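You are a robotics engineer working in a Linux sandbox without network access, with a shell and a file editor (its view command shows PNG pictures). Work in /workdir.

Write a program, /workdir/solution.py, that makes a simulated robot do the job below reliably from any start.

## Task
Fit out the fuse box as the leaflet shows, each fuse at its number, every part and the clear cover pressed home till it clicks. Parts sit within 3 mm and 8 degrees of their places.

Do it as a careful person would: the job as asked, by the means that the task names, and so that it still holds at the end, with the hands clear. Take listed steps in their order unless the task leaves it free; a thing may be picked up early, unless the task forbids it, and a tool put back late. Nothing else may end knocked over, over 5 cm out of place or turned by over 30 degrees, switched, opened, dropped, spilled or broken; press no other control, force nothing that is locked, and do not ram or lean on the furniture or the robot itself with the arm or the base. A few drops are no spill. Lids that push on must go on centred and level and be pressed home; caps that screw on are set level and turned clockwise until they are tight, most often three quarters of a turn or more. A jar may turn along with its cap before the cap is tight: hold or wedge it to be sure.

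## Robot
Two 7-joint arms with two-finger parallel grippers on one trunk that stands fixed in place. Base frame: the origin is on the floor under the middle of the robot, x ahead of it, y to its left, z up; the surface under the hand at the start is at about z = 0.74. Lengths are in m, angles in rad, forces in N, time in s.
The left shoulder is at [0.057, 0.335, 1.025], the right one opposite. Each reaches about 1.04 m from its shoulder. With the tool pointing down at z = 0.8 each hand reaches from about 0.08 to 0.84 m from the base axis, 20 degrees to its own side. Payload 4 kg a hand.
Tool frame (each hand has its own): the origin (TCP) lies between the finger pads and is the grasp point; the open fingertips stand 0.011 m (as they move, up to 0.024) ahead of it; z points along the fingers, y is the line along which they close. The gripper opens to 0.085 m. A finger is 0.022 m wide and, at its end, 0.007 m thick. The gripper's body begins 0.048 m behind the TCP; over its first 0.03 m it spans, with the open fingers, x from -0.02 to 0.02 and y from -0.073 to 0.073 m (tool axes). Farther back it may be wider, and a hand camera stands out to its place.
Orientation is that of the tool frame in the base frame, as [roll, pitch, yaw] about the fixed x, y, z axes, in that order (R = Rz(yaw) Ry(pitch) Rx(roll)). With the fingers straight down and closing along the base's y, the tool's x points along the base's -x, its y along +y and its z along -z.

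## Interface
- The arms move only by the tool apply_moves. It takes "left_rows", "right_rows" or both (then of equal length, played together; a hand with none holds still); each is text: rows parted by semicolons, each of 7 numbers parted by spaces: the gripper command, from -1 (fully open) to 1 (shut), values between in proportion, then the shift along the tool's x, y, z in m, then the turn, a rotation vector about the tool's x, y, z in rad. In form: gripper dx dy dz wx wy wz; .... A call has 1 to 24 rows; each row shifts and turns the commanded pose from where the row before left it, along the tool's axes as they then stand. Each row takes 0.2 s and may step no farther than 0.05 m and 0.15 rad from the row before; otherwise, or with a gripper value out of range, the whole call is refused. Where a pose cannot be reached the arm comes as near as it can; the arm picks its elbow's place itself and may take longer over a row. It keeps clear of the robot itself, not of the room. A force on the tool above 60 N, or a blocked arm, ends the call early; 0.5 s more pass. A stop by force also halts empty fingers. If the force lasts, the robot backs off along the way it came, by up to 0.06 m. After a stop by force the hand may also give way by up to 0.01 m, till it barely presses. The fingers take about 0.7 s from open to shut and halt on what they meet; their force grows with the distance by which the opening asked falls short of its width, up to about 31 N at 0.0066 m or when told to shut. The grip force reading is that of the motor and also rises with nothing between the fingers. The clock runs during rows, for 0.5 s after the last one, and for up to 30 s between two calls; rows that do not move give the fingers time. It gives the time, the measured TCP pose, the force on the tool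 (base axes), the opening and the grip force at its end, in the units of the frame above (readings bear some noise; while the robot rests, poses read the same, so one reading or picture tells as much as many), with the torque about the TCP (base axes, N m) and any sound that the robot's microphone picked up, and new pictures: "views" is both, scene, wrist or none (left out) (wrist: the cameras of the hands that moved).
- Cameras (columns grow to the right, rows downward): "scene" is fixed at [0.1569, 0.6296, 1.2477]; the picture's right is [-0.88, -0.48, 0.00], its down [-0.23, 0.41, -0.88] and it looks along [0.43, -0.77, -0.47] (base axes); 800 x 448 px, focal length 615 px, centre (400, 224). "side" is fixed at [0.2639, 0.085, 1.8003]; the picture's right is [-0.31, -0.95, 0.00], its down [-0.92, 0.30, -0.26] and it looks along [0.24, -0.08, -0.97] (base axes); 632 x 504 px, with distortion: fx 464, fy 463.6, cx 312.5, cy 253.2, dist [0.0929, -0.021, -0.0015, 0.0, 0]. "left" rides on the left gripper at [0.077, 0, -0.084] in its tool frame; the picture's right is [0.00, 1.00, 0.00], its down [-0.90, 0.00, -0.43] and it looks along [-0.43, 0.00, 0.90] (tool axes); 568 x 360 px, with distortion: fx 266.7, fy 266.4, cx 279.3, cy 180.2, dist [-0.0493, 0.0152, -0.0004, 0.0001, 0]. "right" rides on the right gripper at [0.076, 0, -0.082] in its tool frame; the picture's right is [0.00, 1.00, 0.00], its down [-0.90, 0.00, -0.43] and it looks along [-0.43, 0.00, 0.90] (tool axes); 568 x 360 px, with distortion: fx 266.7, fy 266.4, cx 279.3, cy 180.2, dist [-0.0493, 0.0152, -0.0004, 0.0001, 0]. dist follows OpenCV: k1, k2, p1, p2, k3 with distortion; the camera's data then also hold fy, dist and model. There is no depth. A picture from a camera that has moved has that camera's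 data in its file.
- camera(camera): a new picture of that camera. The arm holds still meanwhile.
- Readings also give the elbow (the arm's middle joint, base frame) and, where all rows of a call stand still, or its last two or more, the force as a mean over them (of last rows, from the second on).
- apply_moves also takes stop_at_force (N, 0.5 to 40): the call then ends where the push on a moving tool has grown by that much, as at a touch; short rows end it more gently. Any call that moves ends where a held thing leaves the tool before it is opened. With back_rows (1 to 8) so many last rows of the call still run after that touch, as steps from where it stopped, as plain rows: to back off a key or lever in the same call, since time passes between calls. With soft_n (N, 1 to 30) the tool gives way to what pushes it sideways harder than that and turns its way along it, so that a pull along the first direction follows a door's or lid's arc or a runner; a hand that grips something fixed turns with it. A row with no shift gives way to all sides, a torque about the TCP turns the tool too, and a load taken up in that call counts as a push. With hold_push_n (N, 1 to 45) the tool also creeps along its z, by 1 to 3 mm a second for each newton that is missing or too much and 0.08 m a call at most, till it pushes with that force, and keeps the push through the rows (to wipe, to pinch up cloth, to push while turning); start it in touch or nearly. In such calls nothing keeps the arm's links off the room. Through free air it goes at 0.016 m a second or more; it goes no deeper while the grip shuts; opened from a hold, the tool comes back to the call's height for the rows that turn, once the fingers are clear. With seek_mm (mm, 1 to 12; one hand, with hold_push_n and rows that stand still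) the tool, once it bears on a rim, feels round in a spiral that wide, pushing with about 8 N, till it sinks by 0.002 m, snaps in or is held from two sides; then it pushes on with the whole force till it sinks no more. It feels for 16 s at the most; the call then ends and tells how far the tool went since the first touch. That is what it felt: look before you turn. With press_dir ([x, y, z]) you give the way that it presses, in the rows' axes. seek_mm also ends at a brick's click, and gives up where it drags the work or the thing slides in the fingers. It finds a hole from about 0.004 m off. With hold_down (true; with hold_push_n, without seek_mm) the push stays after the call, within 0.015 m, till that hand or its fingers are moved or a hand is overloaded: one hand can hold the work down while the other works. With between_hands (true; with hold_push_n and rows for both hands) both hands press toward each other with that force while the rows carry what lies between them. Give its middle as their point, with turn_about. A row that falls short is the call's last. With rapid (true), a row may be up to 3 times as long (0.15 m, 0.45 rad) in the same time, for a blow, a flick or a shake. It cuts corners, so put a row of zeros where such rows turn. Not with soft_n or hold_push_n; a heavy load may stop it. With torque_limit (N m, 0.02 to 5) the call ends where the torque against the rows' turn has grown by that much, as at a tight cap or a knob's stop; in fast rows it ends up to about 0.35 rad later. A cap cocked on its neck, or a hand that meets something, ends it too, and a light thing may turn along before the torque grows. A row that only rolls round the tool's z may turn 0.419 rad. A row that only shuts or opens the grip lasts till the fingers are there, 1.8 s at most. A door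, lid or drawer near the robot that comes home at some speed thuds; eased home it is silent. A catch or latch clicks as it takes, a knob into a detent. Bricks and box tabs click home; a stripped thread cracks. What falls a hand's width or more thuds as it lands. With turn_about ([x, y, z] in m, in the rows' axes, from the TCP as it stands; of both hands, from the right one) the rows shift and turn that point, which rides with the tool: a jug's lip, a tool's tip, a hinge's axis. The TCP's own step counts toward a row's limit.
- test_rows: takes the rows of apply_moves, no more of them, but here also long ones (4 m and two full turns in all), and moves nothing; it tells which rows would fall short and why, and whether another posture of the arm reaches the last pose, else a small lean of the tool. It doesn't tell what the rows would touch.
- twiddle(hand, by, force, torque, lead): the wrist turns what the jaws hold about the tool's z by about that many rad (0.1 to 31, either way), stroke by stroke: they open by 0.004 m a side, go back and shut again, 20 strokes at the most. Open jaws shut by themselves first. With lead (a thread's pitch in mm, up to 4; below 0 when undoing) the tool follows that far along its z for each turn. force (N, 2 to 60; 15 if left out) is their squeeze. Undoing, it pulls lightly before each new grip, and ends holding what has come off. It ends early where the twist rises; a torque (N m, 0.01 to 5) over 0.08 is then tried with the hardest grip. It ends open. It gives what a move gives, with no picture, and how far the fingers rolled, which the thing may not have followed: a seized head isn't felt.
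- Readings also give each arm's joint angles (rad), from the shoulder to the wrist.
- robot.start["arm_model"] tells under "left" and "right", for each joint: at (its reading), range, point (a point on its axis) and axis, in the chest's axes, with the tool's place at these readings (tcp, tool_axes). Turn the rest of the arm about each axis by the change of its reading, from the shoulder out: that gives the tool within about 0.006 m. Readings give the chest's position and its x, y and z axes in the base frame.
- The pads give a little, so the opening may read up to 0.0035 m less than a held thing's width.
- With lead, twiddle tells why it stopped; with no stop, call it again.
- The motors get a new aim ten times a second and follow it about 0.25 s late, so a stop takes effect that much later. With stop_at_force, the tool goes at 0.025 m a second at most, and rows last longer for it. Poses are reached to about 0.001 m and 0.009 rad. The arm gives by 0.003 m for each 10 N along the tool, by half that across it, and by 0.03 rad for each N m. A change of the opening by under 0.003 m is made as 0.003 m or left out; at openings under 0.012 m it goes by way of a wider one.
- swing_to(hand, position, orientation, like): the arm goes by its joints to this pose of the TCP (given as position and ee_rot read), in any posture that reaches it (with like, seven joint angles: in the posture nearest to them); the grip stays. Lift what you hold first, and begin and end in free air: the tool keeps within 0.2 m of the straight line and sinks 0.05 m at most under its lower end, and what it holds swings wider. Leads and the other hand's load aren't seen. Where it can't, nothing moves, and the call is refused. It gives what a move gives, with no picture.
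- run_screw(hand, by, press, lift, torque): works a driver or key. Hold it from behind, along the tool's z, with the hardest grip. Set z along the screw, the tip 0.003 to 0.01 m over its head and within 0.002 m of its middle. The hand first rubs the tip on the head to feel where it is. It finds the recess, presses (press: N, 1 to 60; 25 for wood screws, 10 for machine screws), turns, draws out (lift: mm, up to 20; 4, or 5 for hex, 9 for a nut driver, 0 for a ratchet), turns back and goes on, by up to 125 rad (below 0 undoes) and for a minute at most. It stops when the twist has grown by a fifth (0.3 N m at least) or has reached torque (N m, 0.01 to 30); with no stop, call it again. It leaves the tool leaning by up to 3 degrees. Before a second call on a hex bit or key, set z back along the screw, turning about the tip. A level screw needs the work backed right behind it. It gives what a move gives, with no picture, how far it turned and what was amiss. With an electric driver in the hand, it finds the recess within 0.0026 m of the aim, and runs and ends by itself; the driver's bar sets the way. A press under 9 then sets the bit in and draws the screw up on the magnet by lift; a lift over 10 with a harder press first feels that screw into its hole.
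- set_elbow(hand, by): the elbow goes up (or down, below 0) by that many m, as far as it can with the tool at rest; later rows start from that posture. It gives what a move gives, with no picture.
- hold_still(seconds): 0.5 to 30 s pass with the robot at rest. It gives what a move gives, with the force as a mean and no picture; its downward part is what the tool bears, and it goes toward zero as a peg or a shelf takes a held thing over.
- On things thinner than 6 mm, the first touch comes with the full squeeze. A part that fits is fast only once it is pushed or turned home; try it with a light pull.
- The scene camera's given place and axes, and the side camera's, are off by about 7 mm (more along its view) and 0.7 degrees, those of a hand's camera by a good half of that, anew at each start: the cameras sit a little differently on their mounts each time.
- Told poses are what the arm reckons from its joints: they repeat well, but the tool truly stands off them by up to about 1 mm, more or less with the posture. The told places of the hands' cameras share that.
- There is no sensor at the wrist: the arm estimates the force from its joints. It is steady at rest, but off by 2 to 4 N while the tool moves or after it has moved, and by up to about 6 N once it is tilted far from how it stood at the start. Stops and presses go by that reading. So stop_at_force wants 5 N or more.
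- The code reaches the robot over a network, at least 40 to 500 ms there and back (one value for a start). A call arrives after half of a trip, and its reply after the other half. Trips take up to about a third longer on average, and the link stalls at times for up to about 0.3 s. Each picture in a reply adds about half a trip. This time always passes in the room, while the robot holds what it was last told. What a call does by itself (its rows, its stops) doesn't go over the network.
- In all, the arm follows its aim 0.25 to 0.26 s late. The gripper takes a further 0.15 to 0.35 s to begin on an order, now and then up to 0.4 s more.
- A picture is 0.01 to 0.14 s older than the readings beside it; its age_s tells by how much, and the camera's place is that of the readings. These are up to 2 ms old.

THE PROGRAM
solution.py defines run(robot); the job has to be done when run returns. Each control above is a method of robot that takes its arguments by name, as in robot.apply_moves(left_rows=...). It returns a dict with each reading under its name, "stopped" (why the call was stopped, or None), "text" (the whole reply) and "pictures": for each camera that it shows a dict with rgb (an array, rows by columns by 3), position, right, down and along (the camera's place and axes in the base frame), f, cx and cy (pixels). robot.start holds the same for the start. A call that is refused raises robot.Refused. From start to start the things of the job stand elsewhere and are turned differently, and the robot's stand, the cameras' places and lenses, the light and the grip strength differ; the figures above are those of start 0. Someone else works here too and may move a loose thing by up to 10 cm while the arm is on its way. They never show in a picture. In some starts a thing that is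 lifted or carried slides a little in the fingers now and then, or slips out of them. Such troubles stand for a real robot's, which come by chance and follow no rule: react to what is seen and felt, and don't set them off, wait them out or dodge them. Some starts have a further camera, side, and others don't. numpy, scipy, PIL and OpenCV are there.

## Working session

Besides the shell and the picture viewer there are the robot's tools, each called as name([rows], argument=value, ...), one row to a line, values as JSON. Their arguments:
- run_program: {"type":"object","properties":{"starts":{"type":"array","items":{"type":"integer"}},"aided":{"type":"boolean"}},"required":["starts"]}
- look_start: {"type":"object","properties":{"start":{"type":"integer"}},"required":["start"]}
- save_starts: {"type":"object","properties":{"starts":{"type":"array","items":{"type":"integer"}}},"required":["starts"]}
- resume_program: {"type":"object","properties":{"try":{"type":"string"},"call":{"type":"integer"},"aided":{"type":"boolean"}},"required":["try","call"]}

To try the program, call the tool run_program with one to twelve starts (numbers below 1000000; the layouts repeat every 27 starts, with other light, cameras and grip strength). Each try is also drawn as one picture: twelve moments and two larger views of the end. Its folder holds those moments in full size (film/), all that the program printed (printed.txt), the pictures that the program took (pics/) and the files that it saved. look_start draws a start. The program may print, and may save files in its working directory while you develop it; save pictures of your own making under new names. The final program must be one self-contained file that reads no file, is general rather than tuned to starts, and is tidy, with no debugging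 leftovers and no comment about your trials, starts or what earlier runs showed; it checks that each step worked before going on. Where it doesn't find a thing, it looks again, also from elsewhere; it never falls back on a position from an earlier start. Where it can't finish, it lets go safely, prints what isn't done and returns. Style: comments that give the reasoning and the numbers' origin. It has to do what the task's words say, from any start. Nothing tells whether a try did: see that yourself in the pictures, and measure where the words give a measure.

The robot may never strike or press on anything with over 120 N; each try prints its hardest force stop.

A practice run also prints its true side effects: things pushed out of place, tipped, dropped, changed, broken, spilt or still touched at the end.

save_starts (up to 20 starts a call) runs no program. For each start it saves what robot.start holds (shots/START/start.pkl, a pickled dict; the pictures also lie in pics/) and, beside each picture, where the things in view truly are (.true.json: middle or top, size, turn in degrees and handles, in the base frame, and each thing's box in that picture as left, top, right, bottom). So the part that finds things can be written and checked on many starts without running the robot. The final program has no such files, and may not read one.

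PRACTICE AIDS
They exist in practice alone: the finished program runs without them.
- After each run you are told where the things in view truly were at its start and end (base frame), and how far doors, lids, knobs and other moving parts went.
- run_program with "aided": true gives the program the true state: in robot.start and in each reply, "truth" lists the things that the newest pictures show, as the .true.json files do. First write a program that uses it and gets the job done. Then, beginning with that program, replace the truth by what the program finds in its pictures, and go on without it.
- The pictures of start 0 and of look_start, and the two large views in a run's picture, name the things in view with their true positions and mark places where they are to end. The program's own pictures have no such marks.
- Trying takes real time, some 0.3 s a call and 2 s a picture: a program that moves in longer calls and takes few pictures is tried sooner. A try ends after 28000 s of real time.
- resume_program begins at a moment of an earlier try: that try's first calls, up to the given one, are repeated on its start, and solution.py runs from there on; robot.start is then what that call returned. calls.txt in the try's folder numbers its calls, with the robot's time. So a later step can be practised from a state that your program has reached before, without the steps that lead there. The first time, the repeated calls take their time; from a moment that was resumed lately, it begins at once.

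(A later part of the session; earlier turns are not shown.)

```bash
cd /workdir && cat src/e_parts.py dev.py
```

```text
# ---------------------------------------------------------------- the parts

class Kind:
    """A kind of part, with sizes in mm as measured in close pictures. Its frame has the origin in
    the middle of the body, x along the width, y through the thickness and z away from the pins."""

    def __init__(self, name, colours, size, pins, grip, force):
        self.name, self.colours = name, colours
        self.size = np.array(size) * MM
        self.width, self.thickness, self.height = self.size
        self.body = Shape(np.eye(4), self.size / 2)
        pins = Shape.spans(*pins).moved(frame(-Z * self.height / 2)) if pins else Shape()
        self.shape = self.body + pins
        self.looks = [(self.body, colours, 0), (pins, METAL, 0)]      # what a camera sees: shape, colours, how much higher
        self.pin_length = -self.shape.corners()[:, 2].min() - self.height / 2
        self.radius = np.linalg.norm(self.shape.corners(), axis=1).max()
        self.grip = grip * MM       # how far above the body's foot the fingertips take it
        self.force = force          # a little more than its catch takes (N)
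        self.cloud = np.concatenate([place(pose, grid(*[np.linspace(-1, 1, 9)] * 3) * half)
                                     for pose, half in zip(self.shape.poses, self.shape.halves)])


def blades(inner, outer, length, rows=(0,)):
    return [((side * inner, side * outer), (y - 0.6, y + 0.6), (-length, 0)) for side in (-1, 1) for y in rows]


FUSES = {amps: Kind(f"{colour} {amps} A fuse", {colour: 1, "white": 0.4}, (19.6, 5.6, 13.3),
                    blades(1.7, 7.4, 6.7), 10.5, 14)
         for amps, colour in {30: "green", 20: "yellow", 15: "blue", 10: "red", 5: "orange", 3: "purple"}.items()}
BLACK_RELAY, WHITE_RELAY = (Kind(f"{name} relay", {name: 1, "grey": grey}, (22, 15, 25.3),
                                 blades(2.1, 8, 7.7, (-4, 4)), 18, 20)
                            for name, grey in (("black", 0.45), ("white", 0.6)))
IGNITER = Kind("igniter", {"blue": 1}, (53.3, 24, 35.5), [((-14.5, 14.5), (-6, 6), (-11.5, 0))], 20, 24)
DIODE = Kind("diode", {"brown": 1}, (18, 10.6, 17), blades(1.7, 7.2, 7), 12, 18)
FLASHER = Kind("flasher", dict(white=1, grey=1, black=0.7), (28, 28, 33), blades(1.7, 9.1, 9), 20, 18)
# Its can mirrors the wood, but for a band of 45 degrees to either side of the top. From any side that
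# band looks like a thinner can (radius times sin 45), which lies a third of the radius higher.
FLASHER.looks = [(Can.spans(((-10.5, 10.5), (-10.5, 10.5), (-11.5, 16))), FLASHER.colours, 4 * MM),
                 (Can.spans(((-14, 14), (-14, 14), (16, 16.5))), NEUTRAL | dict(wood=0.5), 0),
                 (Can.spans(((-14.5, 14.5), (-14.5, 14.5), (-16.5, -11.5))), dict(black=1, grey=0.3), 0),
                 (FLASHER.looks[1][0], METAL | dict(black=0.55, wood=0.35), 0)]
COVER = Kind("cover", dict(grey=1, white=1, blue=0.5), (31, 135, 27), [], 15, 24)      # the blue plate shows through it
COVER.looks = [(Shape.spans(((-15.5, 15.5), (-67.5, 67.5), (12, 13.5))), COVER.colours, 0)]        # its walls hardly show
KINDS = [*FUSES.values(), BLACK_RELAY, WHITE_RELAY, FLASHER, IGNITER, DIODE, COVER]
LOOKALIKES = [(BLACK_RELAY, WHITE_RELAY, FLASHER, COVER), (FUSES[15], IGNITER)]

# The ways to rest on a level top; where the pins point sideways, they point along y.
FLAT, UPRIGHT, HEAD_DOWN = frame(turn=X * np.pi / 2), np.eye(4), frame(turn=X * np.pi)
ON_EDGE = FLAT @ frame(turn=Z * np.pi / 2)
HALF_TURN = frame(turn=Z * np.pi)       # every part looks and fits the same after this
PLAUSIBLE = 0.55        # a guess that stands out less than this from what is round it is dropped
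RANDOM = np.random.default_rng(0)


def resting(kind, rest, floor):
    """The pose of a part that rests that way on the floor. On a rack, an upright one has its pins in a slot."""
    bearing = kind.body if rest is UPRIGHT and floor > TABLE + 12 * MM else kind.shape
    return shifted(rest, Z * (floor - bearing.moved(rest).corners()[:, 2].min()))


class Sight:
    """The pixels of one view round a place, as rays, and how well each suits each piece of a part."""

    def __init__(self, view, kind, middle, bench):
        pitch, reach = place(inverse(view.pose), middle)[2] / view.focal[0], 1.25 * kind.radius + 6 * MM
        stride = int(reach / pitch / 60) + 1
        columns, rows = (np.arange(max(at - reach / pitch, 0), min(at + reach / pitch, size), stride).astype(int)
                         for at, size in zip(view.pixels(middle), view.size))
        patch = np.ix_(rows, columns)
        self.eye, self.kind, self.rays = view.eye, kind, view.rays(grid(rows, columns)[:, ::-1])
        self.pixel_area = (stride * pitch) ** 2

        def depth(shape):
            return (shape.near(middle, 2 * reach) + view.fingers).depths(self.eye, self.rays).min(0)

        self.screen, self.suits = depth(bench.fixtures()), []
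        for _, colours, _ in kind.looks:
            suit = 2 * cv2.GaussianBlur(view.shows(colours), (0, 0), 0.8)[patch].ravel() - 1
            # A colour that the fingers or a fixture could have given says nothing for the part.
            alike = np.isfinite(depth(bench.lookalikes(view, colours)))
            self.suits.append(np.where(alike, np.minimum(suit, 0), suit))

    def covered(self, poses, picks=slice(None), grown=0.0):
        """For each piece of the part and each pose, the rays that meet this piece first."""
        rays = self.rays[picks]
        depths = np.array([shape.grown(grown).moved(shifted(poses, Z * lift)).depths(self.eye, rays)
                           .reshape(-1, len(shape.poses), len(rays)).min(1) for shape, _, lift in self.kind.looks])
        return (depths == depths.min(0)) & (depths < self.screen[picks])

    def scores(self, poses, picks=slice(None)):
        """The area that suits the part at each pose, less the area that doesn't."""
        return self.pixel_area * sum(hit @ suit[picks] for hit, suit in zip(self.covered(poses, picks), self.suits))

    def ranks(self, poses):
        """Like scores, but quicker: only a sample of the rays on which the poses differ is cast."""
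        hits = self.covered(poses[:6])
        picks = np.flatnonzero((hits != hits[:, :1]).any((0, 1)))
        return max(1, len(picks) / 400) * self.scores(poses, RANDOM.permutation(np.r_[picks, 0])[:400])

    def contrast(self, pose):
        """The area of the body that is in sight, and how much better its colour suits there than
        in a band round it (1 at best)."""
        inside = self.covered(pose)[0, 0]
        near, far = (self.covered(pose, grown=by * MM).any((0, 1)) for by in (2, 5))
        inner, outer = (self.suits[0][zone].sum() / max(zone.sum(), 1) for zone in (inside, far & ~near))
        return inside.sum() * self.pixel_area, (inner - outer) / 2


def polish(sights, pose, axes, spread, rounds, fault=lambda poses: 0):
    """Improves a pose by the cross-entropy method: random steps (mm and degrees, in the given axes,
    about the part's middle), of which the best set the next round's middle and spread."""
    pivot = frame(pose[:3, 3], turn_of(axes))

    def stepped(steps):
        return pivot @ frame(steps[..., :3], steps[..., 3:]) @ inverse(pivot) @ pose

    mean, scatter = np.zeros(6), np.diag((spread * np.repeat([MM, DEG], 3)) ** 2)
    for _ in range(rounds):
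        steps = RANDOM.multivariate_normal(np.zeros(6), scatter, 24, method="eigh", check_valid="ignore")
        steps = np.stack([steps, -steps], 1).reshape(-1, 6)
        poses = stepped(mean + steps)
        best = steps[np.argsort(fault(poses) - sum(sight.ranks(poses) for sight in sights))[:10]]
        mean, scatter = mean + best.mean(0), 0.3 * scatter + 0.7 * best.T @ best / len(best)
    return stepped(mean)


class Part:
    """A loose part near a place, with the pose that suits the three best views of it."""

    def __init__(self, kind, middle, views, bench, careful=False):
        self.kind, self.inspected = kind, careful
        self.views = sorted((view for view in views if view.faces(middle)), key=lambda view: view.rating(middle))[:3]
        sights = [Sight(view, kind, middle, bench) for view in self.views]
        fixtures = bench.fixtures().near(middle, 3 * kind.radius)

        def scores(poses):
            return sum(sight.scores(poses) for sight in sights)

        def merit(fit):
            # Nearly all parts lie flat, so another way of resting has to suit a twentieth better.
            return scores(fit[0])[0] * (1 if fit[2] is FLAT else 0.95)

        floor = 1 - fixtures.depths(np.r_[middle[:2], 1], -Z[None]).min()
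        floors = {floor, bench.table} if floor > TABLE + 5 * MM else {floor}
        rests = [UPRIGHT] if kind is COVER else [FLAT, UPRIGHT, HEAD_DOWN] + [ON_EDGE] * (kind is not FLASHER)
        headings = frame(np.r_[middle[:2], 0], np.outer(np.arange(0, 180, 15) * DEG, Z))
        roll, shift, fits = 30 * (kind is FLASHER), 2 + 0.08 * kind.radius / MM, []
        for rest, floor in itertools.product(rests, floors):
            pose = resting(kind, rest, floor)
            first = headings[sum(sight.ranks(headings @ pose) for sight in sights).argmax()]
            # The body's outline hardly tells which end has the pins, so all four ways get a chance.
            for quarter in range(4 if abs(rest[2, 2]) < 0.5 else 1):
                axes = first @ frame(turn=Z * quarter * np.pi / 2)
                spread = [shift, shift, 0, 0, roll * (rest is FLAT), 8]
                fits.append((polish(sights, axes @ pose, axes, spread, 4), rest is FLAT, rest))
        likely = sorted(fits, key=merit)[-4:]
        fits = [(polish(sights, pose, level_axes(pose), [0.8, 0.8, 0, 0, roll * flat / 2, 2], 8), flat, rest)
                for pose, flat, rest in likely[-2:]]
        self.pose, _, self.rest = max(fits, key=merit)
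        self.crowded = kind.shape.gaps(self.pose, (RACKS + HARDWARE).moved(bench.box))[0] < 3 * MM
        if self.crowded and len(sights) > 1 and careful:
            # It may lean on what it touches. It can neither sink into that nor float above it.
            slotless = (TABLE_TOP + HARDWARE).moved(bench.box).near(middle, 3 * kind.radius)

            def fault(poses):
                sunk = -np.minimum(kind.body.gaps(poses, fixtures), kind.shape.gaps(poses, slotless))
                afloat = kind.shape.gaps(poses, fixtures)
                return len(sights) * kind.radius * (1.5 * np.maximum(sunk - MM, 0) + 0.7 * np.maximum(afloat - MM, 0))

            poses = np.array([polish(sights, shifted(pose, 3 * MM * Z), np.eye(4), [2, 2, 2.5, 18, 18, 8], 16, fault)
                              for pose, _, _ in likely + fits])
            worth = scores(poses) - fault(poses)
            if worth.max() > 1.03 * (scores(self.pose) - fault(self.pose))[0]:
                self.pose, self.rest = poses[worth.argmax()], None
        if kind is FLASHER and careful:
            self.find_roll(sights)
        self.score = scores(self.pose)[0] / len(sights)
        self.area, self.quality = self.standing_out(sights)

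    def find_roll(self, sights):
        """Turns the flasher about its axis till its blades fit. Each view may be shifted a little by itself."""
        shifts = frame(grid(*[(-0.7 * MM, 0, 0.7 * MM)] * 2, [0]))
        foot = place(self.pose, -Z * self.kind.height / 2)
        for rolls in (np.arange(-90, 90, 10), np.arange(-12, 13, 2)):
            poses, total = self.pose @ frame(turn=np.outer(rolls * DEG, Z)), 0
            for sight in sights:
                picks = np.linalg.norm(np.cross(unit(sight.rays), foot - sight.eye), axis=1) < 15 * MM
                if picks.any():
                    total = total + np.max([sight.scores(shift @ poses, picks) for shift in shifts], 0)
            self.pose = poses[np.convolve(np.pad(total, 1, "edge"), (1, 2, 1), "valid").argmax()]

    def standing_out(self, sights):
        areas, contrasts = np.transpose([sight.contrast(self.pose) for sight in sights])
        return areas.max(), areas @ contrasts / max(areas.sum(), 1e-9)

    def track(self, view, bench):
        """Trims the pose to a new close view. Gives whether the part lies as was thought."""
        sight, before = Sight(view, self.kind, self.middle, bench), self.pose
        self.pose = polish([sight], before, np.eye(4), [1.5, 1.5, 0, 0, 0, 3], 10)
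        distance, angle = apart(before, self.pose)
        if distance > 6 * MM or angle > 12 * DEG or self.standing_out([sight])[1] < 0.45:
            return False
        if self.inspected or self.kind is COVER:
            return True
        # Seen from afar, the wrong side may have been taken for the one with the pins.
        turned = frame(self.middle, np.outer((1, 2, 3), Z * np.pi / 2)) @ shifted(self.pose, -self.middle)
        rivals = np.array([polish([sight], pose, np.eye(4), [1.5, 1.5, 0, 0, 0, 1], 4) for pose in turned])
        sights = [sight] + [Sight(earlier, self.kind, self.middle, bench) for earlier in self.views]
        own, *others = sum(sight.scores(np.r_[[self.pose], rivals]) for sight in sights)
        return own > 0.98 * max(others)

    def doubt(self):
        """Notes that its pose is not to be relied on till it has been looked at closely again."""
        self.rest, self.inspected = None, False

    @property
    def lies_free(self):
        """Whether it rests on the open table in its usual way."""
        return self.rest is (UPRIGHT if self.kind is COVER else FLAT) and not self.crowded

    @property
    def needs_a_look(self):
        """Whether the pose, or the kind, may be wrong. A plainly seen part stands out by 0.8 or more."""
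        return not self.inspected and (not self.lies_free or self.kind is FLASHER or self.quality < 0.75)

    @property
    def middle(self):
        return self.pose[:3, 3]

    def shape(self):
        return self.kind.shape.moved(self.pose)

    def overlaps(self, other):
        return self.kind.body.gaps(self.pose, other.shape())[0] < -3 * MM


def level_axes(pose):
    """Level axes whose y points the way of the part's pins or, if it stands, of its own y."""
    way = -pose[:3, 2] if abs(pose[2, 2]) < 0.9 else pose[:3, 1]
    return frame(turn=Z * np.arctan2(-way[0], way[1]))
# development harness: logs every robot call to log.txt, pickles the views, keeps the tool's output short
import os
os.environ.setdefault('OMP_NUM_THREADS','1'); os.environ.setdefault('OPENBLAS_NUM_THREADS','1')
import sys,pickle,time,traceback,builtins,re
import core
from core import *
cv2.setNumThreads(1)
np.set_printoptions(suppress=True,precision=1,linewidth=200)
S=dict(n=0,F=None,clock=0,t0=time.time())
def log(*a):
    with open('log.txt','a') as f: builtins.print(*a,file=f)
def say(*a): log(f"## {S['n']} t={S['clock']:.0f} cpu={time.process_time():.0f} real={time.time()-S['t0']:.0f}",*a)
core.print=say
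def where():
    return '/'.join(f.name for f in traceback.extract_stack() if f.filename.endswith('core.py') and f.name not in('run','fit_out','seat','move','<genexpr>','arrive','reach','look'))
class Proxy:
    def __init__(s,r): s.r=r; s.start=r.start; s.Refused=r.Refused
    def __getattr__(s,name):
        def call(**k):
            S['n']+=1
            try: r=getattr(s.r,name)(**k)
            except s.r.Refused as e: log(S['n'],where(),name,'REFUSED',str(e)[:200]); raise
            F=S['F']
            if name=='test_rows':
                if 'every row' not in r['text']: log(S['n'],where(),'no:',r['text'][:110].replace('\n','|'))
                return r
            S['clock']=r.get('clock',S['clock'])
            if S['clock']>S.get('cap',2600): raise RuntimeError('time cap')
            hn=k.get('hand') or k.get('camera') or ('left' if 'left_rows' in k else 'right'); h=getattr(F,hn)
            if name=='camera':
                B=F.bench or Bench(np.eye(4),[])
                pickle.dump(dict(pic=r['pictures'][hn],p=h.pose[:3,3],R=h.pose[:3,:3],w=h.opening,hand=hn,mount=h.mount.copy(),box=F.bench and F.bench.box,bias=h.bias,held=h.held,kind=h.kind and KINDS.index(h.kind),where=where(),truth=r.get('truth'),
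                    seated=[(KINDS.index(k),p) for k,p in B.seated],loose=[(KINDS.index(p.kind),p.pose) for p in B.loose],leaflet=(B.leaflet.poses,B.leaflet.halves)),open(f"v{S['n']:04d}.pkl",'wb'))
                t=''
                if h.kind and r.get('truth'):
                    T=r['truth']; T=T['things'] if isinstance(T,dict) else T; P=h.pose@h.held; c=place(P,-Z*h.kind.pin_length/2)
                    q=min(T,key=lambda q:np.linalg.norm(q['centre']-c),default=None)
                    if q: t=f"truth-model {(q['centre']-c)*1e3} {q['name']} yaw {q.get('yaw')} tilt {q.get('tilt')} | model yaw {np.arctan2(P[1,0],P[0,0])/DEG:.0f} tilt {np.arccos(P[2,2].clip(-1,1))/DEG:.0f}"
                log(S['n'],where(),'look',t); return r
            opt={a:b for a,b in k.items() if a in('stop_at_force','hold_push_n')}
            heard=[l for l in r['text'].split('\n') if 'heard' in l]
            p=np.array(r[hn+'_position'])*1e3; extra=''
            if h.kind and ('insert' in where()):
                P=frame(p/1e3,Rotation.from_euler('xyz',r[hn+'_ee_rot']).as_rotvec())@h.held; extra=f"foot {place(inverse(F.bench.box)@P,-Z*h.kind.height/2)*1e3}"
            log(S['n'],f"{S['clock']:.0f}s",where(),hn[0],name if name!='apply_moves' else len(k[hn+'_rows'].split(';')),*opt.values(),p,f"w{r[hn+'_gripper_width']*1e3:.1f}",'F',np.array(r[hn+'_wrist_force']).round(),extra,*heard,(r['stopped'] or '')[8:90],
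                np.array(r[hn+'_joint angles']) if where().endswith(('first_reached','park')) else '')
            return r
        return call
_init=Fitter.__init__
def init(self,robot): _init(self,robot); S['F']=self
Fitter.__init__=init
RN={id(None):'free',id(FLAT):'flat',id(UPRIGHT):'up',id(HEAD_DOWN):'down',id(ON_EDGE):'edge'}
def desc(p): return f"{p.kind.name} {p.middle*1e3} {RN[id(p.rest)]} head {turn_of(level_axes(p.pose))[2]/DEG:.0f} cant {cant(p.kind,p.pose)/DEG:.0f} q {p.quality:.2f} cr {int(p.crowded)}"+(f" roll {np.arcsin(p.pose[2,0])/DEG:.0f}" if p.kind is FLASHER else '')
_notice=Bench.notice
def notice(self,views,*a,**k):
    old=list(self.loose); _notice(self,views,*a,**k)
    for p in old:
        if p not in self.loose: log('   gone',desc(p))
    for p in self.loose:
        if p not in old: log('   new',desc(p))
Bench.notice=notice
_track=Part.track
def track(self,view,bench):
    b=self.pose; r=_track(self,view,bench); log('   track',r,desc(self),'moved',(self.middle-b[:3,3])*1e3,f'{apart(b,self.pose)[1]/DEG:.1f}'); return r
Part.track=track
_settle=Bench.settle
def settle(self,part,views):
    r=_settle(self,part,views); log('   inspected',part.kind.name,'->',r and desc(r)); return r
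Bench.settle=settle
_fg=core.fetching_grips
def gdesc(part,T,o):
    l=inverse(level_pose(part))@T; a=np.abs(l[:3,1]).argmax()
    return f"axis {a} off {np.arccos(min(1,abs(l[a,1])))/DEG:.0f} lean {np.arccos(min(1,-T[2,2]))/DEG:.0f} tilt {np.arcsin(T[2,1])/DEG:.0f} open {o*1e3:.0f} tiplow {finger_shape(o).moved(T).corners()[:,2].min()*1e3:.1f} aside {place(inverse(T),part.middle)[0]*1e3:.0f}"
def fg(part,hand,*a):
    t=time.process_time(); G=_fg(part,hand,*a); S['G']=G; log('   grips',hand.name,len(G),G and f'{G[0][0]:.1f} '+gdesc(part,*G[0][1:]),f'{time.process_time()-t:.1f}s'); return G
core.fetching_grips=fg
_appr=Fitter.approach
def appr(self,hand,part,grips):
    T=_appr(self,hand,part,grips)
    if T is not None: log('   chosen',gdesc(part,T,hand.asked),'at',(T[:3,3]+hand.bias)*1e3)
    return T
Fitter.approach=appr
_fr=Fitter.first_reached
def fr(self,hand,options):
    r=_fr(self,hand,options)
    if r is not None and hand.kind and len(options[0])==3: hand.look()
    return r
Fitter.first_reached=fr
_seat=Bench.seat
def seat(self,kind,pose): _seat(self,kind,pose); say(kind.name,'is home')
Bench.seat=seat
def fetch_only(self,steps=None):
    B=self.bench; odd=[p for p in B.loose if not p.lies_free and p.quality>.65 and p.middle[0]>.45 and p.kind is not COVER]; missing=[]
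    for p in odd:
        kind=p.kind; at=p.middle.copy()
        def step():
            self.last_seen[kind]=at
            cands=[q for q in B.loose if q.kind is kind and np.linalg.norm(q.middle-at)<.09]
            if not cands: B.notice(self.survey_view(at[:2]),wanted=kind); cands=[q for q in B.loose if q.kind is kind and np.linalg.norm(q.middle-at)<.09]
            if not cands: return False
            q=min(cands,key=lambda q:np.linalg.norm(q.middle-at))
            if q.needs_a_look:
                self.inspect(q); cands=[r for r in B.loose if r.kind is kind and r.inspected and np.linalg.norm(r.middle-q.middle)<.03]
                if not cands: return False
                q=cands[0]
            d=desc(q); self.fetch(q); say('fetched',d); return True
        if not self.persist(kind.name,step): missing.append(kind.name)
    return missing
def start_no(): return int(os.getcwd().split('start')[-1])
def main(robot,steps=None):
    if steps is not None: core.Fitter.fit_out.__defaults__=([STEPS[k] for k in steps],)
    try: core.run(Proxy(robot))
    except Exception: say(traceback.format_exc()); builtins.print(traceback.format_exc()[-400:])
    say('end')
def resumed(robot,run,n):
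    """A Fitter in the state that the try had at its picture n."""
    import glob
    F=Fitter(Proxy(robot)); S['n']=n
    fs=[f for f in sorted(glob.glob(f'/workdir/runs/{run}/v*.pkl')) if int(f[-8:-4])<=n]
    for h in F.hands:
        for f in fs[::-1]:
            d=pickle.load(open(f,'rb'))
            if d['hand']==h.name: h.mount=d['mount'].copy(); h.bias=d['bias']; h.read(h.reply); h.asked=h.opening; break
    d=pickle.load(open(fs[-1],'rb')); B=F.bench=Bench(d['box'],[k for k,_,_ in STEPS]); B.seated=[(KINDS[k],p) for k,p in d['seated']]; B.leaflet=Shape(*d['leaflet'])
    for k,_ in B.seated: B.unseated.remove(k)
    for k,pose in d['loose']:
        p=Part.__new__(Part); p.kind=KINDS[k]; p.pose=pose; p.inspected=False; p.views=[]; p.quality=.8; p.area=1e-4; p.score=1e-4
        p.rest=UPRIGHT if abs(pose[2,2])>.9 else FLAT if abs(pose[2,1])>.9 or p.kind is FLASHER else None
        p.crowded=p.kind.shape.gaps(p.pose,(RACKS+HARDWARE).moved(B.box))[0]<3*MM; B.loose.append(p)
    if d['kind'] is not None:
        h=getattr(F,d['hand']); h.kind=KINDS[d['kind']]; h.held=d['held']; h.asked=0
    return F
```

```bash
cd /workdir && cat src/c_see.py src/d_box.py; cat sm.py lg.py ed.py; nproc; free -g
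```

```text
# ---------------------------------------------------------------- pictures

# Each material as a line from shade to glint in log(R/G), log(B/G) and log brightness, all taken
# against the table's wood in the same picture, which cancels the camera's colour cast.
MATERIALS = {
    "wood": [(0.03, -0.03, -0.9), (0, 0, -0.3), (-0.06, 0.09, -0.3), (0, 0, 0), (0.02, -0.07, 0.25), (-0.03, 0, 0.65)],
    "black": [(-0.02, 0.08, -1.9), (-0.09, 0.17, -1.35), (-0.23, 0.38, -1.6), (-0.23, 0.38, -0.5)],
    "grey": [(-0.16, 0.25, -0.38), (-0.2, 0.3, -0.3), (-0.23, 0.35, 0.25)],
    "white": [(-0.22, 0.33, 0.45), (-0.22, 0.35, 1.1)],
    "green": [(-1.3, -0.55, -0.9), (-0.9, -0.25, -0.2), (-0.5, 0.1, 0.4)],
    "blue": [(-1.1, 1.05, -0.7), (-0.8, 1.0, -0.1), (-0.38, 0.65, 0.6)],
    "purple": [(0.3, 0.9, -0.7), (0.38, 1.2, 0.1), (0, 0.66, 0.55)],
    "red": [(1.3, 0.25, -0.7), (0.9, 0.36, -0.15), (0.15, 0.36, 0.45)],
    "brown": [(0.27, -0.14, -0.7), (0.22, -0.04, -0.3), (0.14, 0.14, 0)],
    "orange": [(0.32, -0.75, -0.3), (0.24, -0.4, 0.15), (0.15, -0.1, 0.4), (0, 0.2, 0.67)],
    "yellow": [(-0.1, -1.8, -0.5), (-0.11, -1.1, 0.15), (-0.13, -0.35, 0.6), (-0.16, -0.1, 0.8)]}
NEUTRAL = dict(black=1, grey=1, white=1)
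METAL = NEUTRAL | dict(wood=0.25)       # bright pins often mirror the wood


class View:
    """A picture from a hand's camera, with the lens and the pose that belong to it."""

    def __init__(self, picture, hand):
        self.rgb = np.uint8(picture["rgb"])
        self.size = np.array(self.rgb.shape[1::-1])
        self.focal = np.array([picture["f"], picture.get("fy", picture["f"])])
        self.centre = np.array([picture["cx"], picture["cy"]])
        self.dist = np.array(picture.get("dist", np.zeros(5)), float)
        axes = np.transpose([picture["right"], picture["down"], picture["along"]])
        self.told = frame(picture["position"] - hand.bias, Rotation.from_matrix(axes).as_rotvec())
        self.hand, self.tool = hand, hand.pose
        self.fingers = finger_shape(hand.opening).grown(0.7 * MM).moved(hand.pose)
        self.slack = np.zeros(6)    # how far the arm truly stood off its told pose

    @property
    def pose(self):
        return nudged(nudged(self.told, self.hand.mount), self.slack)

    @property
    def eye(self):
        return self.pose[:3, 3]

    def pixels(self, points):
        local = place(inverse(self.pose), points)
        # Points behind the camera or far out of view are kept out of the picture.
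        flat = np.clip(local[..., :2] / np.maximum(local[..., 2:], 1e-6), -2, 2)
        x, y = flat[..., 0], flat[..., 1]
        k1, k2, p1, p2, k3 = self.dist
        r2 = x * x + y * y
        swell = 1 + r2 * (k1 + r2 * (k2 + r2 * k3))
        bent = np.stack([x * swell + 2 * p1 * x * y + p2 * (r2 + 2 * x * x),
                         y * swell + 2 * p2 * x * y + p1 * (r2 + 2 * y * y)], -1)
        return bent * self.focal + self.centre

    def rays(self, pixels):
        flat = (np.reshape(pixels, (-1, 1, 2)) - self.centre) / self.focal
        flat = cv2.undistortPoints(flat, np.eye(3), self.dist).reshape(-1, 2)
        return np.c_[flat, np.ones(len(flat))] @ self.pose[:3, :3].T

    def on_level(self, pixels, z):
        """Where the rays of these pixels meet the level plane at height z."""
        rays = self.rays(pixels)
        return self.eye + rays * ((z - self.eye[2]) / np.minimum(rays[:, 2:], -1e-3))

    def sees(self, points, screen=Shape(), border=6):
        """Whether each point is in the picture and hidden neither by this hand nor by the screen."""
        pixels = self.pixels(points)
        inside = ((pixels > border) & (pixels < self.size - 1 - border)).all(-1)
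        return inside & ~(self.fingers + screen).hides(points, self.eye)

    def faces(self, point):
        """Whether the point is in the picture, near and seen from above: within 0.5 m and 55 degrees."""
        ray, pixel = self.eye - point, self.pixels(point)
        return ((pixel > 8) & (pixel < self.size - 8)).all() and np.linalg.norm(ray) < min(0.5, ray[2] / 0.57)

    def rating(self, point):
        """Less is better: the point's distance, and more for each of its neighbours that is out of sight."""
        return np.linalg.norm(self.eye - point) + (~self.sees(point + grid(*[(-0.015, 0.015)] * 2, [0]))).sum() * 0.1

    def colours(self, pixels):
        rows, columns = pixels[..., 1], pixels[..., 0]
        return np.stack([map_coordinates(self.rgb[..., k], [rows, columns], float, order=1, mode="nearest")
                         for k in range(3)], -1)

    def plan(self, image, pose, xs, ys):
        """An image as it falls on the x-y plane of a pose: a row for each x, a column for each y."""
        points = np.stack(np.meshgrid(xs, ys, 0, indexing="ij"), -1)[:, :, 0]
        return cv2.remap(image, np.float32(self.pixels(place(pose, points))), None, cv2.INTER_LINEAR,
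                         borderMode=cv2.BORDER_REPLICATE)

    def materials(self):
        """For each material, how likely each pixel shows it, from 0 to 255."""
        red, green, blue = np.moveaxis(np.log(cv2.GaussianBlur(np.float32(self.rgb), (0, 0), 0.6) + 3), -1, 0)
        tones = np.stack([red - green, blue - green, (red + green + blue) / 3], -1).reshape(-1, 3)
        wood = np.float32([0.24, -0.38, 4.45])      # as an uncast camera shows it
        like_wood = (np.abs(tones - wood) < (0.14, 0.18, 0.6)).all(1)
        wood = np.median(tones[like_wood], 0) if like_wood.mean() > 0.03 else wood
        weights = np.float32([1, 0.75, 0.3])        # shading changes brightness most and red least
        tones, gaps = (tones - wood) * weights, []
        for knots in MATERIALS.values():
            knots, gap = np.float32(knots) * weights, np.inf
            for a, b in zip(knots, knots[1:]):
                off = tones - a
                share = np.clip(off @ (b - a) / ((b - a) @ (b - a)), 0, 1)
                off -= share[:, None] * (b - a)
                gap = np.minimum(gap, np.einsum("ij,ij->i", off, off))
            gaps.append(np.sqrt(gap))
        likes = np.exp((np.min(gaps, 0) - gaps) / 0.03)
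        return dict(zip(MATERIALS, np.uint8(255 * likes / likes.sum(0)).reshape(-1, *red.shape)))

    def shows(self, colours):
        """How well each pixel suits these materials, each of which has a weight up to 1."""
        return sum(self.materials[name] * np.float32(weight / 255) for name, weight in colours.items())


class Edges:
    """Points on a model's edges, each with the edge's direction, the way out of the model, and
    whether it is brighter (1) or darker (-1) inside than outside (0: not known)."""

    def __init__(self, table):
        self.table = np.reshape(table, (-1, 10))
        self.points, self.along, self.out = self.table[:, :3], self.table[:, 3:6], self.table[:, 6:9]
        self.sign = self.table[:, 9]

    @staticmethod
    def line(a, b, out, sign=0, pitch=1.5 * MM):
        # The last 0.8 mm at each end are left out, since the blur rounds the corners.
        length = np.linalg.norm(b - a)
        count = int(np.clip((length - 1.6 * MM) / pitch + 1, 1, 24))
        along = (b - a) / length
        steps = ((np.arange(count) + 0.5) / count - 0.5) * max(length - 1.6 * MM, 0)
        return [np.r_[(a + b) / 2 + along * step, along, out, sign] for step in steps]

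    @classmethod
    def rim(cls, x, y, z, half_x, half_y, sign):
        """A level rectangle, in mm."""
        middle, rows = np.array([x, y, z]) * MM, []
        for out, reach, along in ((X, half_x, Y * half_y), (Y, half_y, X * half_x)):
            for side in (-1, 1):
                at = middle + side * out * reach * MM
                rows += cls.line(at - along * MM, at + along * MM, side * out, sign, 3 * MM)
        return rows

    def only(self, keep):
        return Edges(self.table[keep])

    def in_picture(self, view, pose):
        """Pixel and outward normal of each point."""
        pixels, ahead, outside = view.pixels(place(pose, [self.points, self.points + self.along * MM,
                                                          self.points + self.out * MM]))
        normals = unit(ahead - pixels)[:, ::-1] * (-1, 1)
        return pixels, normals * np.where(((outside - pixels) * normals).sum(1) < 0, -1, 1)[:, None]


def steps_across(view, pixels, normals, sign, offsets):
    """How sharply the colour changes across each edge point, at these offsets (pixels) from it."""
    spots = pixels[:, None] + normals[:, None] * offsets[:, None]
    across = normals[:, None] * 0.75
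    along = across[..., ::-1] * (-1, 1)
    change = sum(view.colours(spots - across + k * along) - view.colours(spots + across + k * along)
                 for k in (-1, 0, 1)) / 3
    grey = change.mean(-1)
    # Hue counts double where the sign isn't known: shadows change the brightness alone.
    either = np.sqrt(grey ** 2 + 4 * change.var(-1))
    return np.where(sign[:, None] == 0, either, grey * sign[:, None])


def snap(view, pose, edges, reach):
    """Moves each edge point to the sharpest step within reach (pixels). Gives the points, the
    pixels found, their normals and a weight that is 0 where no step shows."""
    pixels, normals = edges.in_picture(view, pose)
    offsets = np.arange(-reach, reach + 0.01, 0.25)
    steps = steps_across(view, pixels, normals, edges.sign, offsets)
    steps = cv2.GaussianBlur(steps, (9, 1), 2, borderType=cv2.BORDER_REPLICATE) if len(steps) else steps
    peaks = (steps[:, 1:-1] >= steps[:, :-2]) & (steps[:, 1:-1] > steps[:, 2:])
    liked = peaks * steps[:, 1:-1] * np.exp(-0.5 * (offsets[1:-1] / reach) ** 2)
    best, rows = liked.argmax(1) + 1, np.arange(len(steps))
    before, top, after = (steps[rows, best + k] for k in (-1, 0, 1))
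    fine = np.clip(0.5 * (before - after) / np.minimum(before - 2 * top + after, -1e-6), -1, 1)
    weight = np.clip((top - 2) / 8, 0, 1) * (liked.max(1) > 0)      # grain is about 2 grey levels
    return edges.points, pixels + normals * (offsets[best] + 0.25 * fine)[:, None], normals, weight


def adjust(sightings, unknowns, spreads, reaches):
    """Fits the unknowns (arrays, changed in place) to the edges in the pictures.

    sightings() lists (view, function that gives the model's pose, edges). Each unknown is drawn
    toward 0 by its spread. Gives, for each sighting, the share of its edge points that fit."""
    spreads = np.concatenate(spreads).astype(float)
    slots = [(array, k) for array in unknowns for k in range(len(array))]
    for reach in reaches:
        found = [(view, pose, snap(view, pose(), edges, reach)) for view, pose, edges in sightings()]
        weight = np.concatenate([marks[3] for _, _, marks in found])

        def misses():
            return np.concatenate([((view.pixels(place(pose(), points)) - pixels) * normals).sum(1)
                                   for view, pose, (points, pixels, normals, _) in found])

        miss, slope = misses(), []
        for array, k in slots:
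            array[k] += 0.01
            slope.append((misses() - miss) / 0.01)
            array[k] -= 0.01
        slope, now, step = np.transpose(slope), np.concatenate(unknowns), np.zeros(len(slots))
        for width in reach / np.array([2, 3, 4, 5]):
            # Neighbouring points err together, so each counts as good to one pixel only.
            trust = weight / (1 + ((miss + slope @ step) / width) ** 2)
            step = -np.linalg.solve(slope.T @ (slope * trust[:, None]) + np.diag(spreads ** -2),
                                    slope.T @ (trust * miss) + now / spreads ** 2)
        for (array, k), change in zip(slots, step):
            array[k] += change
    good = (np.abs(misses()) < 0.7) & (weight > 0.2)
    ends = np.cumsum([len(marks[3]) for _, _, marks in found])
    return [part.mean() if len(part) else 0.0 for part in np.split(good, ends[:-1])]


# ---------------------------------------------------------------- the fuse box

# Sizes in mm, measured in close pictures. The box's frame has its origin in the middle of the top
# of the fuse block, x toward the relays and y toward the 30 A end.
TABLE, BOX_HEIGHT = 0.74, 31 * MM
SLACK = [0.4, 0.4, 0.4, 1, 1, 1]
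FUSE_SLOTS = [(0, 56 - 16 * k, 0) for k in range(8)]
RELAY_SOCKETS = [(68, 56 - 36 * k, 6) for k in range(4)]
FLASHER_SLOT, IGNITER_SOCKET, DIODE_SLOT = (68, -94, 2), (36, -146, 5), (0, -98, 0)
PLATE = Shape.spans(((-39, 111), (-192, 108), (-31, -21)))
# Each socket: the middle of its top, and the half sizes of its outside and of its hole.
SOCKETS = ([((0, 0, 0), (12.35, 64.35), None)] + [(at, None, (8.5, 1.7)) for at in FUSE_SLOTS]
           + [(at, (14.65, 10.9), (12.0, 8.35)) for at in RELAY_SOCKETS]
           + [(FLASHER_SLOT, (15.35, 15.35), (9.9, 1.65)), (IGNITER_SOCKET, (21.3, 12.3), (15.9, 7.3)),
              (DIODE_SLOT, (12.35, 8.3), (8.5, 1.7))])
BOX_EDGES = Edges([row for at, *halves in SOCKETS for half, sign in zip(halves, (1, -1)) if half
                   for row in Edges.rim(*at, *half, sign)])


def spot_box(view, near=None):
    """How well the box's pattern of grey sockets on black shows in the picture, and at what pose."""
    pitch = 1.5
    xs, ys = np.arange(-16, 90, pitch), np.arange(-165, 75, pitch)
    pattern = np.zeros((len(xs), len(ys)), np.float32)
    for (x, y, _), *halves in SOCKETS:
        for half, shade in zip(halves, (1, 0)):
            if half:
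                pattern[np.ix_(np.abs(xs - x) < half[0], np.abs(ys - y) < half[1])] = shade
    if near is None:
        near, margin, yaws = frame(view.on_level(view.centre, TABLE + BOX_HEIGHT)[0]), 180, np.arange(-12, 13, 3)
    else:
        margin, yaws = 36, (-1.5, 0, 1.5)
    rows, columns = (np.arange(span[0] - margin, span[-1] + margin, pitch) * MM for span in (xs, ys))
    finds = []
    # Several heights are tried, since the camera may sit 15 mm off along its line of sight.
    for yaw, rise in grid(yaws, np.arange(-16, 25, 8)):
        plane = near @ frame(Z * rise * MM, Z * yaw * DEG)
        grey = np.log(view.plan(np.float32(view.rgb.min(-1)), plane, rows, columns) + 8)
        _, match, _, (column, row) = cv2.minMaxLoc(cv2.matchTemplate(grey, pattern, cv2.TM_CCOEFF_NORMED))
        finds.append((match, plane @ frame(np.array([row * pitch - margin, column * pitch - margin, -3]) * MM)))
    return max(finds, key=lambda find: find[0])


def box_edges(view, pose, screen=Shape()):
    return BOX_EDGES.only(view.sees(place(pose, BOX_EDGES.points), screen))


def calibrate(hand, views, rough):
    """Finds the box's pose and the camera's true place on the hand from views all round the box.
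    Gives the box's pose, or None where too few views fitted."""
    step, good = np.zeros(6), []
    for view in views:
        # Each view is first made to fit by itself; what all have in common then goes to the mount.
        error = inverse(view.pose) @ rough @ inverse(spot_box(view, rough)[1]) @ view.pose
        view.slack[:] = np.r_[error[:3, 3], turn_of(error)] / MM
        share, = adjust(lambda: [(view, lambda: rough, box_edges(view, rough))], [view.slack], [[30] * 6],
                        (5, 4, 3, 2, 1.5))
        if share > 0.6:
            good.append(view)
    if len(good) < 4:
        return None
    adjust(lambda: [(view, lambda: nudged(rough, step), box_edges(view, rough)) for view in good],
           [hand.mount, step, *[view.slack for view in good]],
           [[5, 5, 8, 10, 10, 10], [30, 30, 1, 1, 1, 50], *[SLACK] * len(good)], (1.5, 1.5, 1.5))
    return nudged(rough, step)


def rod(a, b, radius):
    """A round rod from a to b, in mm, as two crossed bars."""
    a, b = np.array([a, b]) * MM
    along = unit(b - a)
    across, pose = unit(np.cross(Z, along)), frame((a + b) / 2)
    pose[:3, :3] = np.transpose([along, across, np.cross(along, across)])
    half = np.linalg.norm(b - a) / 2 + 3 * MM
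    return Shape([pose] * 2, [(half, radius * MM, radius * MM / 2), (half, radius * MM / 2, radius * MM)])


# What is bolted down round the box: four wooden racks (x, half width, y from and to, top), their
# feet and bolts, and the cable.
RACK_SPANS = [(-19, 16, 168, 328, -17), (81, 16, 168, 328, -17), (-19, 18, -452, -272, -16), (81, 22, -452, -272, -13.5)]
RACKS = Shape.spans(*[((x - half, x + half), (a - foot, b + foot), (-31, -27.5 if foot else top))
                      for x, half, a, b, top in RACK_SPANS for foot in (0, 20)])
BOLTS = Shape.spans(*[((x - 6, x + 6), (y - 6, y + 6), (-31, -23))
                      for x, _, a, b, _ in RACK_SPANS for y in (a - 10, b + 10)],
                    *[((x - 6, x + 6), (y - 6, y + 6), (-21, -16.5)) for x in (-28, 100) for y in (-181, 97)])
CABLE_PATH = [(67, -164, -14), (67, -198, -14), (80, -209, -17), (100, -217, -23), (139, -217, -24)]
GROMMET = Shape.spans(((-13.5, 13.5), (-5.6, 5.6), (0, 4))).moved(
    frame(np.array([139, -217, -31]) * MM, np.outer((0, 45, 90, 135), Z * DEG)))      # a disc, as an octagon
CABLE = sum((rod(a, b, 6.5) for a, b in zip(CABLE_PATH, CABLE_PATH[1:])), GROMMET)
HOUSING = Shape.spans(((-32, 104), (-164, 80), (-21, -8)),
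                      *[((x - half[0], x + half[0]), (y - half[1], y + half[1]), (-8, z))
                        for (x, y, z), half, _ in SOCKETS if half])
TABLE_TOP = Shape.spans(((-400, 600), (-900, 900), (-90, -31)))
HARDWARE = PLATE + HOUSING + BOLTS + CABLE
import sys,glob,re,itertools
for d in sorted(glob.glob(f'/workdir/runs/{sys.argv[1]}*'),key=lambda d:int(d.split('start')[-1])):
    try: L=[l.rstrip() for l in open(d+'/log.txt') if l.startswith('##')]
    except FileNotFoundError: continue
    out=[]; ok=0
    for l in L:
        m=re.match(r'## (\d+) t=(\d+) cpu=(\d+) real=(\d+) (.*)',l); n,t,c,r,msg=m.groups()
        if msg=='end': out.append((f'ok={ok} t={t} cpu={c} real={r}',n)); continue
        if 'is home' in msg or msg.startswith('fetched'): ok+=1; continue
        for a,b in {'it does not lie as was thought':'LIE','the fingers did not close on it as planned':'CLOSE','it slipped out of the fingers':'SLIP','it does not go in':'NOTIN','no hand can get at it':'NOHAND',' A fuse':'','All parts are fitted and have clicked home.':'ALL','the fingers met something on the way down':'MET',' arm stopped: stopped in':''}.items(): msg=msg.replace(a,b)
        out.append((msg[:90],n))
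    s=int(d.split('start')[-1])
    print(f'{s}(L{s%27})','|',' | '.join(f"{k}@{g[0][1]}"+(f"x{len(g)}" if len(g)>1 else '') for k,g in ((k,list(g)) for k,g in itertools.groupby(out,key=lambda e:e[0]))))
import sys,re
run,a,b=sys.argv[1],int(sys.argv[2]),int(sys.argv[3]); pat=sys.argv[4] if len(sys.argv)>4 else ''
import glob
n=0
for l in open(glob.glob(f'/workdir/runs/{run}*/log.txt')[0]):
    m=re.match(r'(?:## )?(\d+) ',l)
    if m: n=int(m.group(1))
    if a<=n<=b and re.search(pat,l) and 'can_follow' not in l: print(re.sub(r' +',' ',l.rstrip()).replace('(right hand)','').replace('(left hand)','').replace('the force on the tool changed by as much as was asked; the','TOUCH').replace('approach/first_reached','appr')[:170])
def edit(p,*pairs):
    p='/workdir/src/'+p if '/' not in p else p
    s=open(p).read()
    for a,b in pairs:
        assert a in s,(p,a)
        s=s.replace(a,b)
    open(p,'w').write(s)
def swap(p,start,end,new):
    p='/workdir/src/'+p; s=open(p).read(); i=s.index(start); j=s.index(end,i) if end else len(s)
    open(p,'w').write(s[:i]+new+s[j:])
2
               total        used        free      shared  buff/cache   available
Mem:               3           0           3           0           0           3
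Swap:              0           0           0
```

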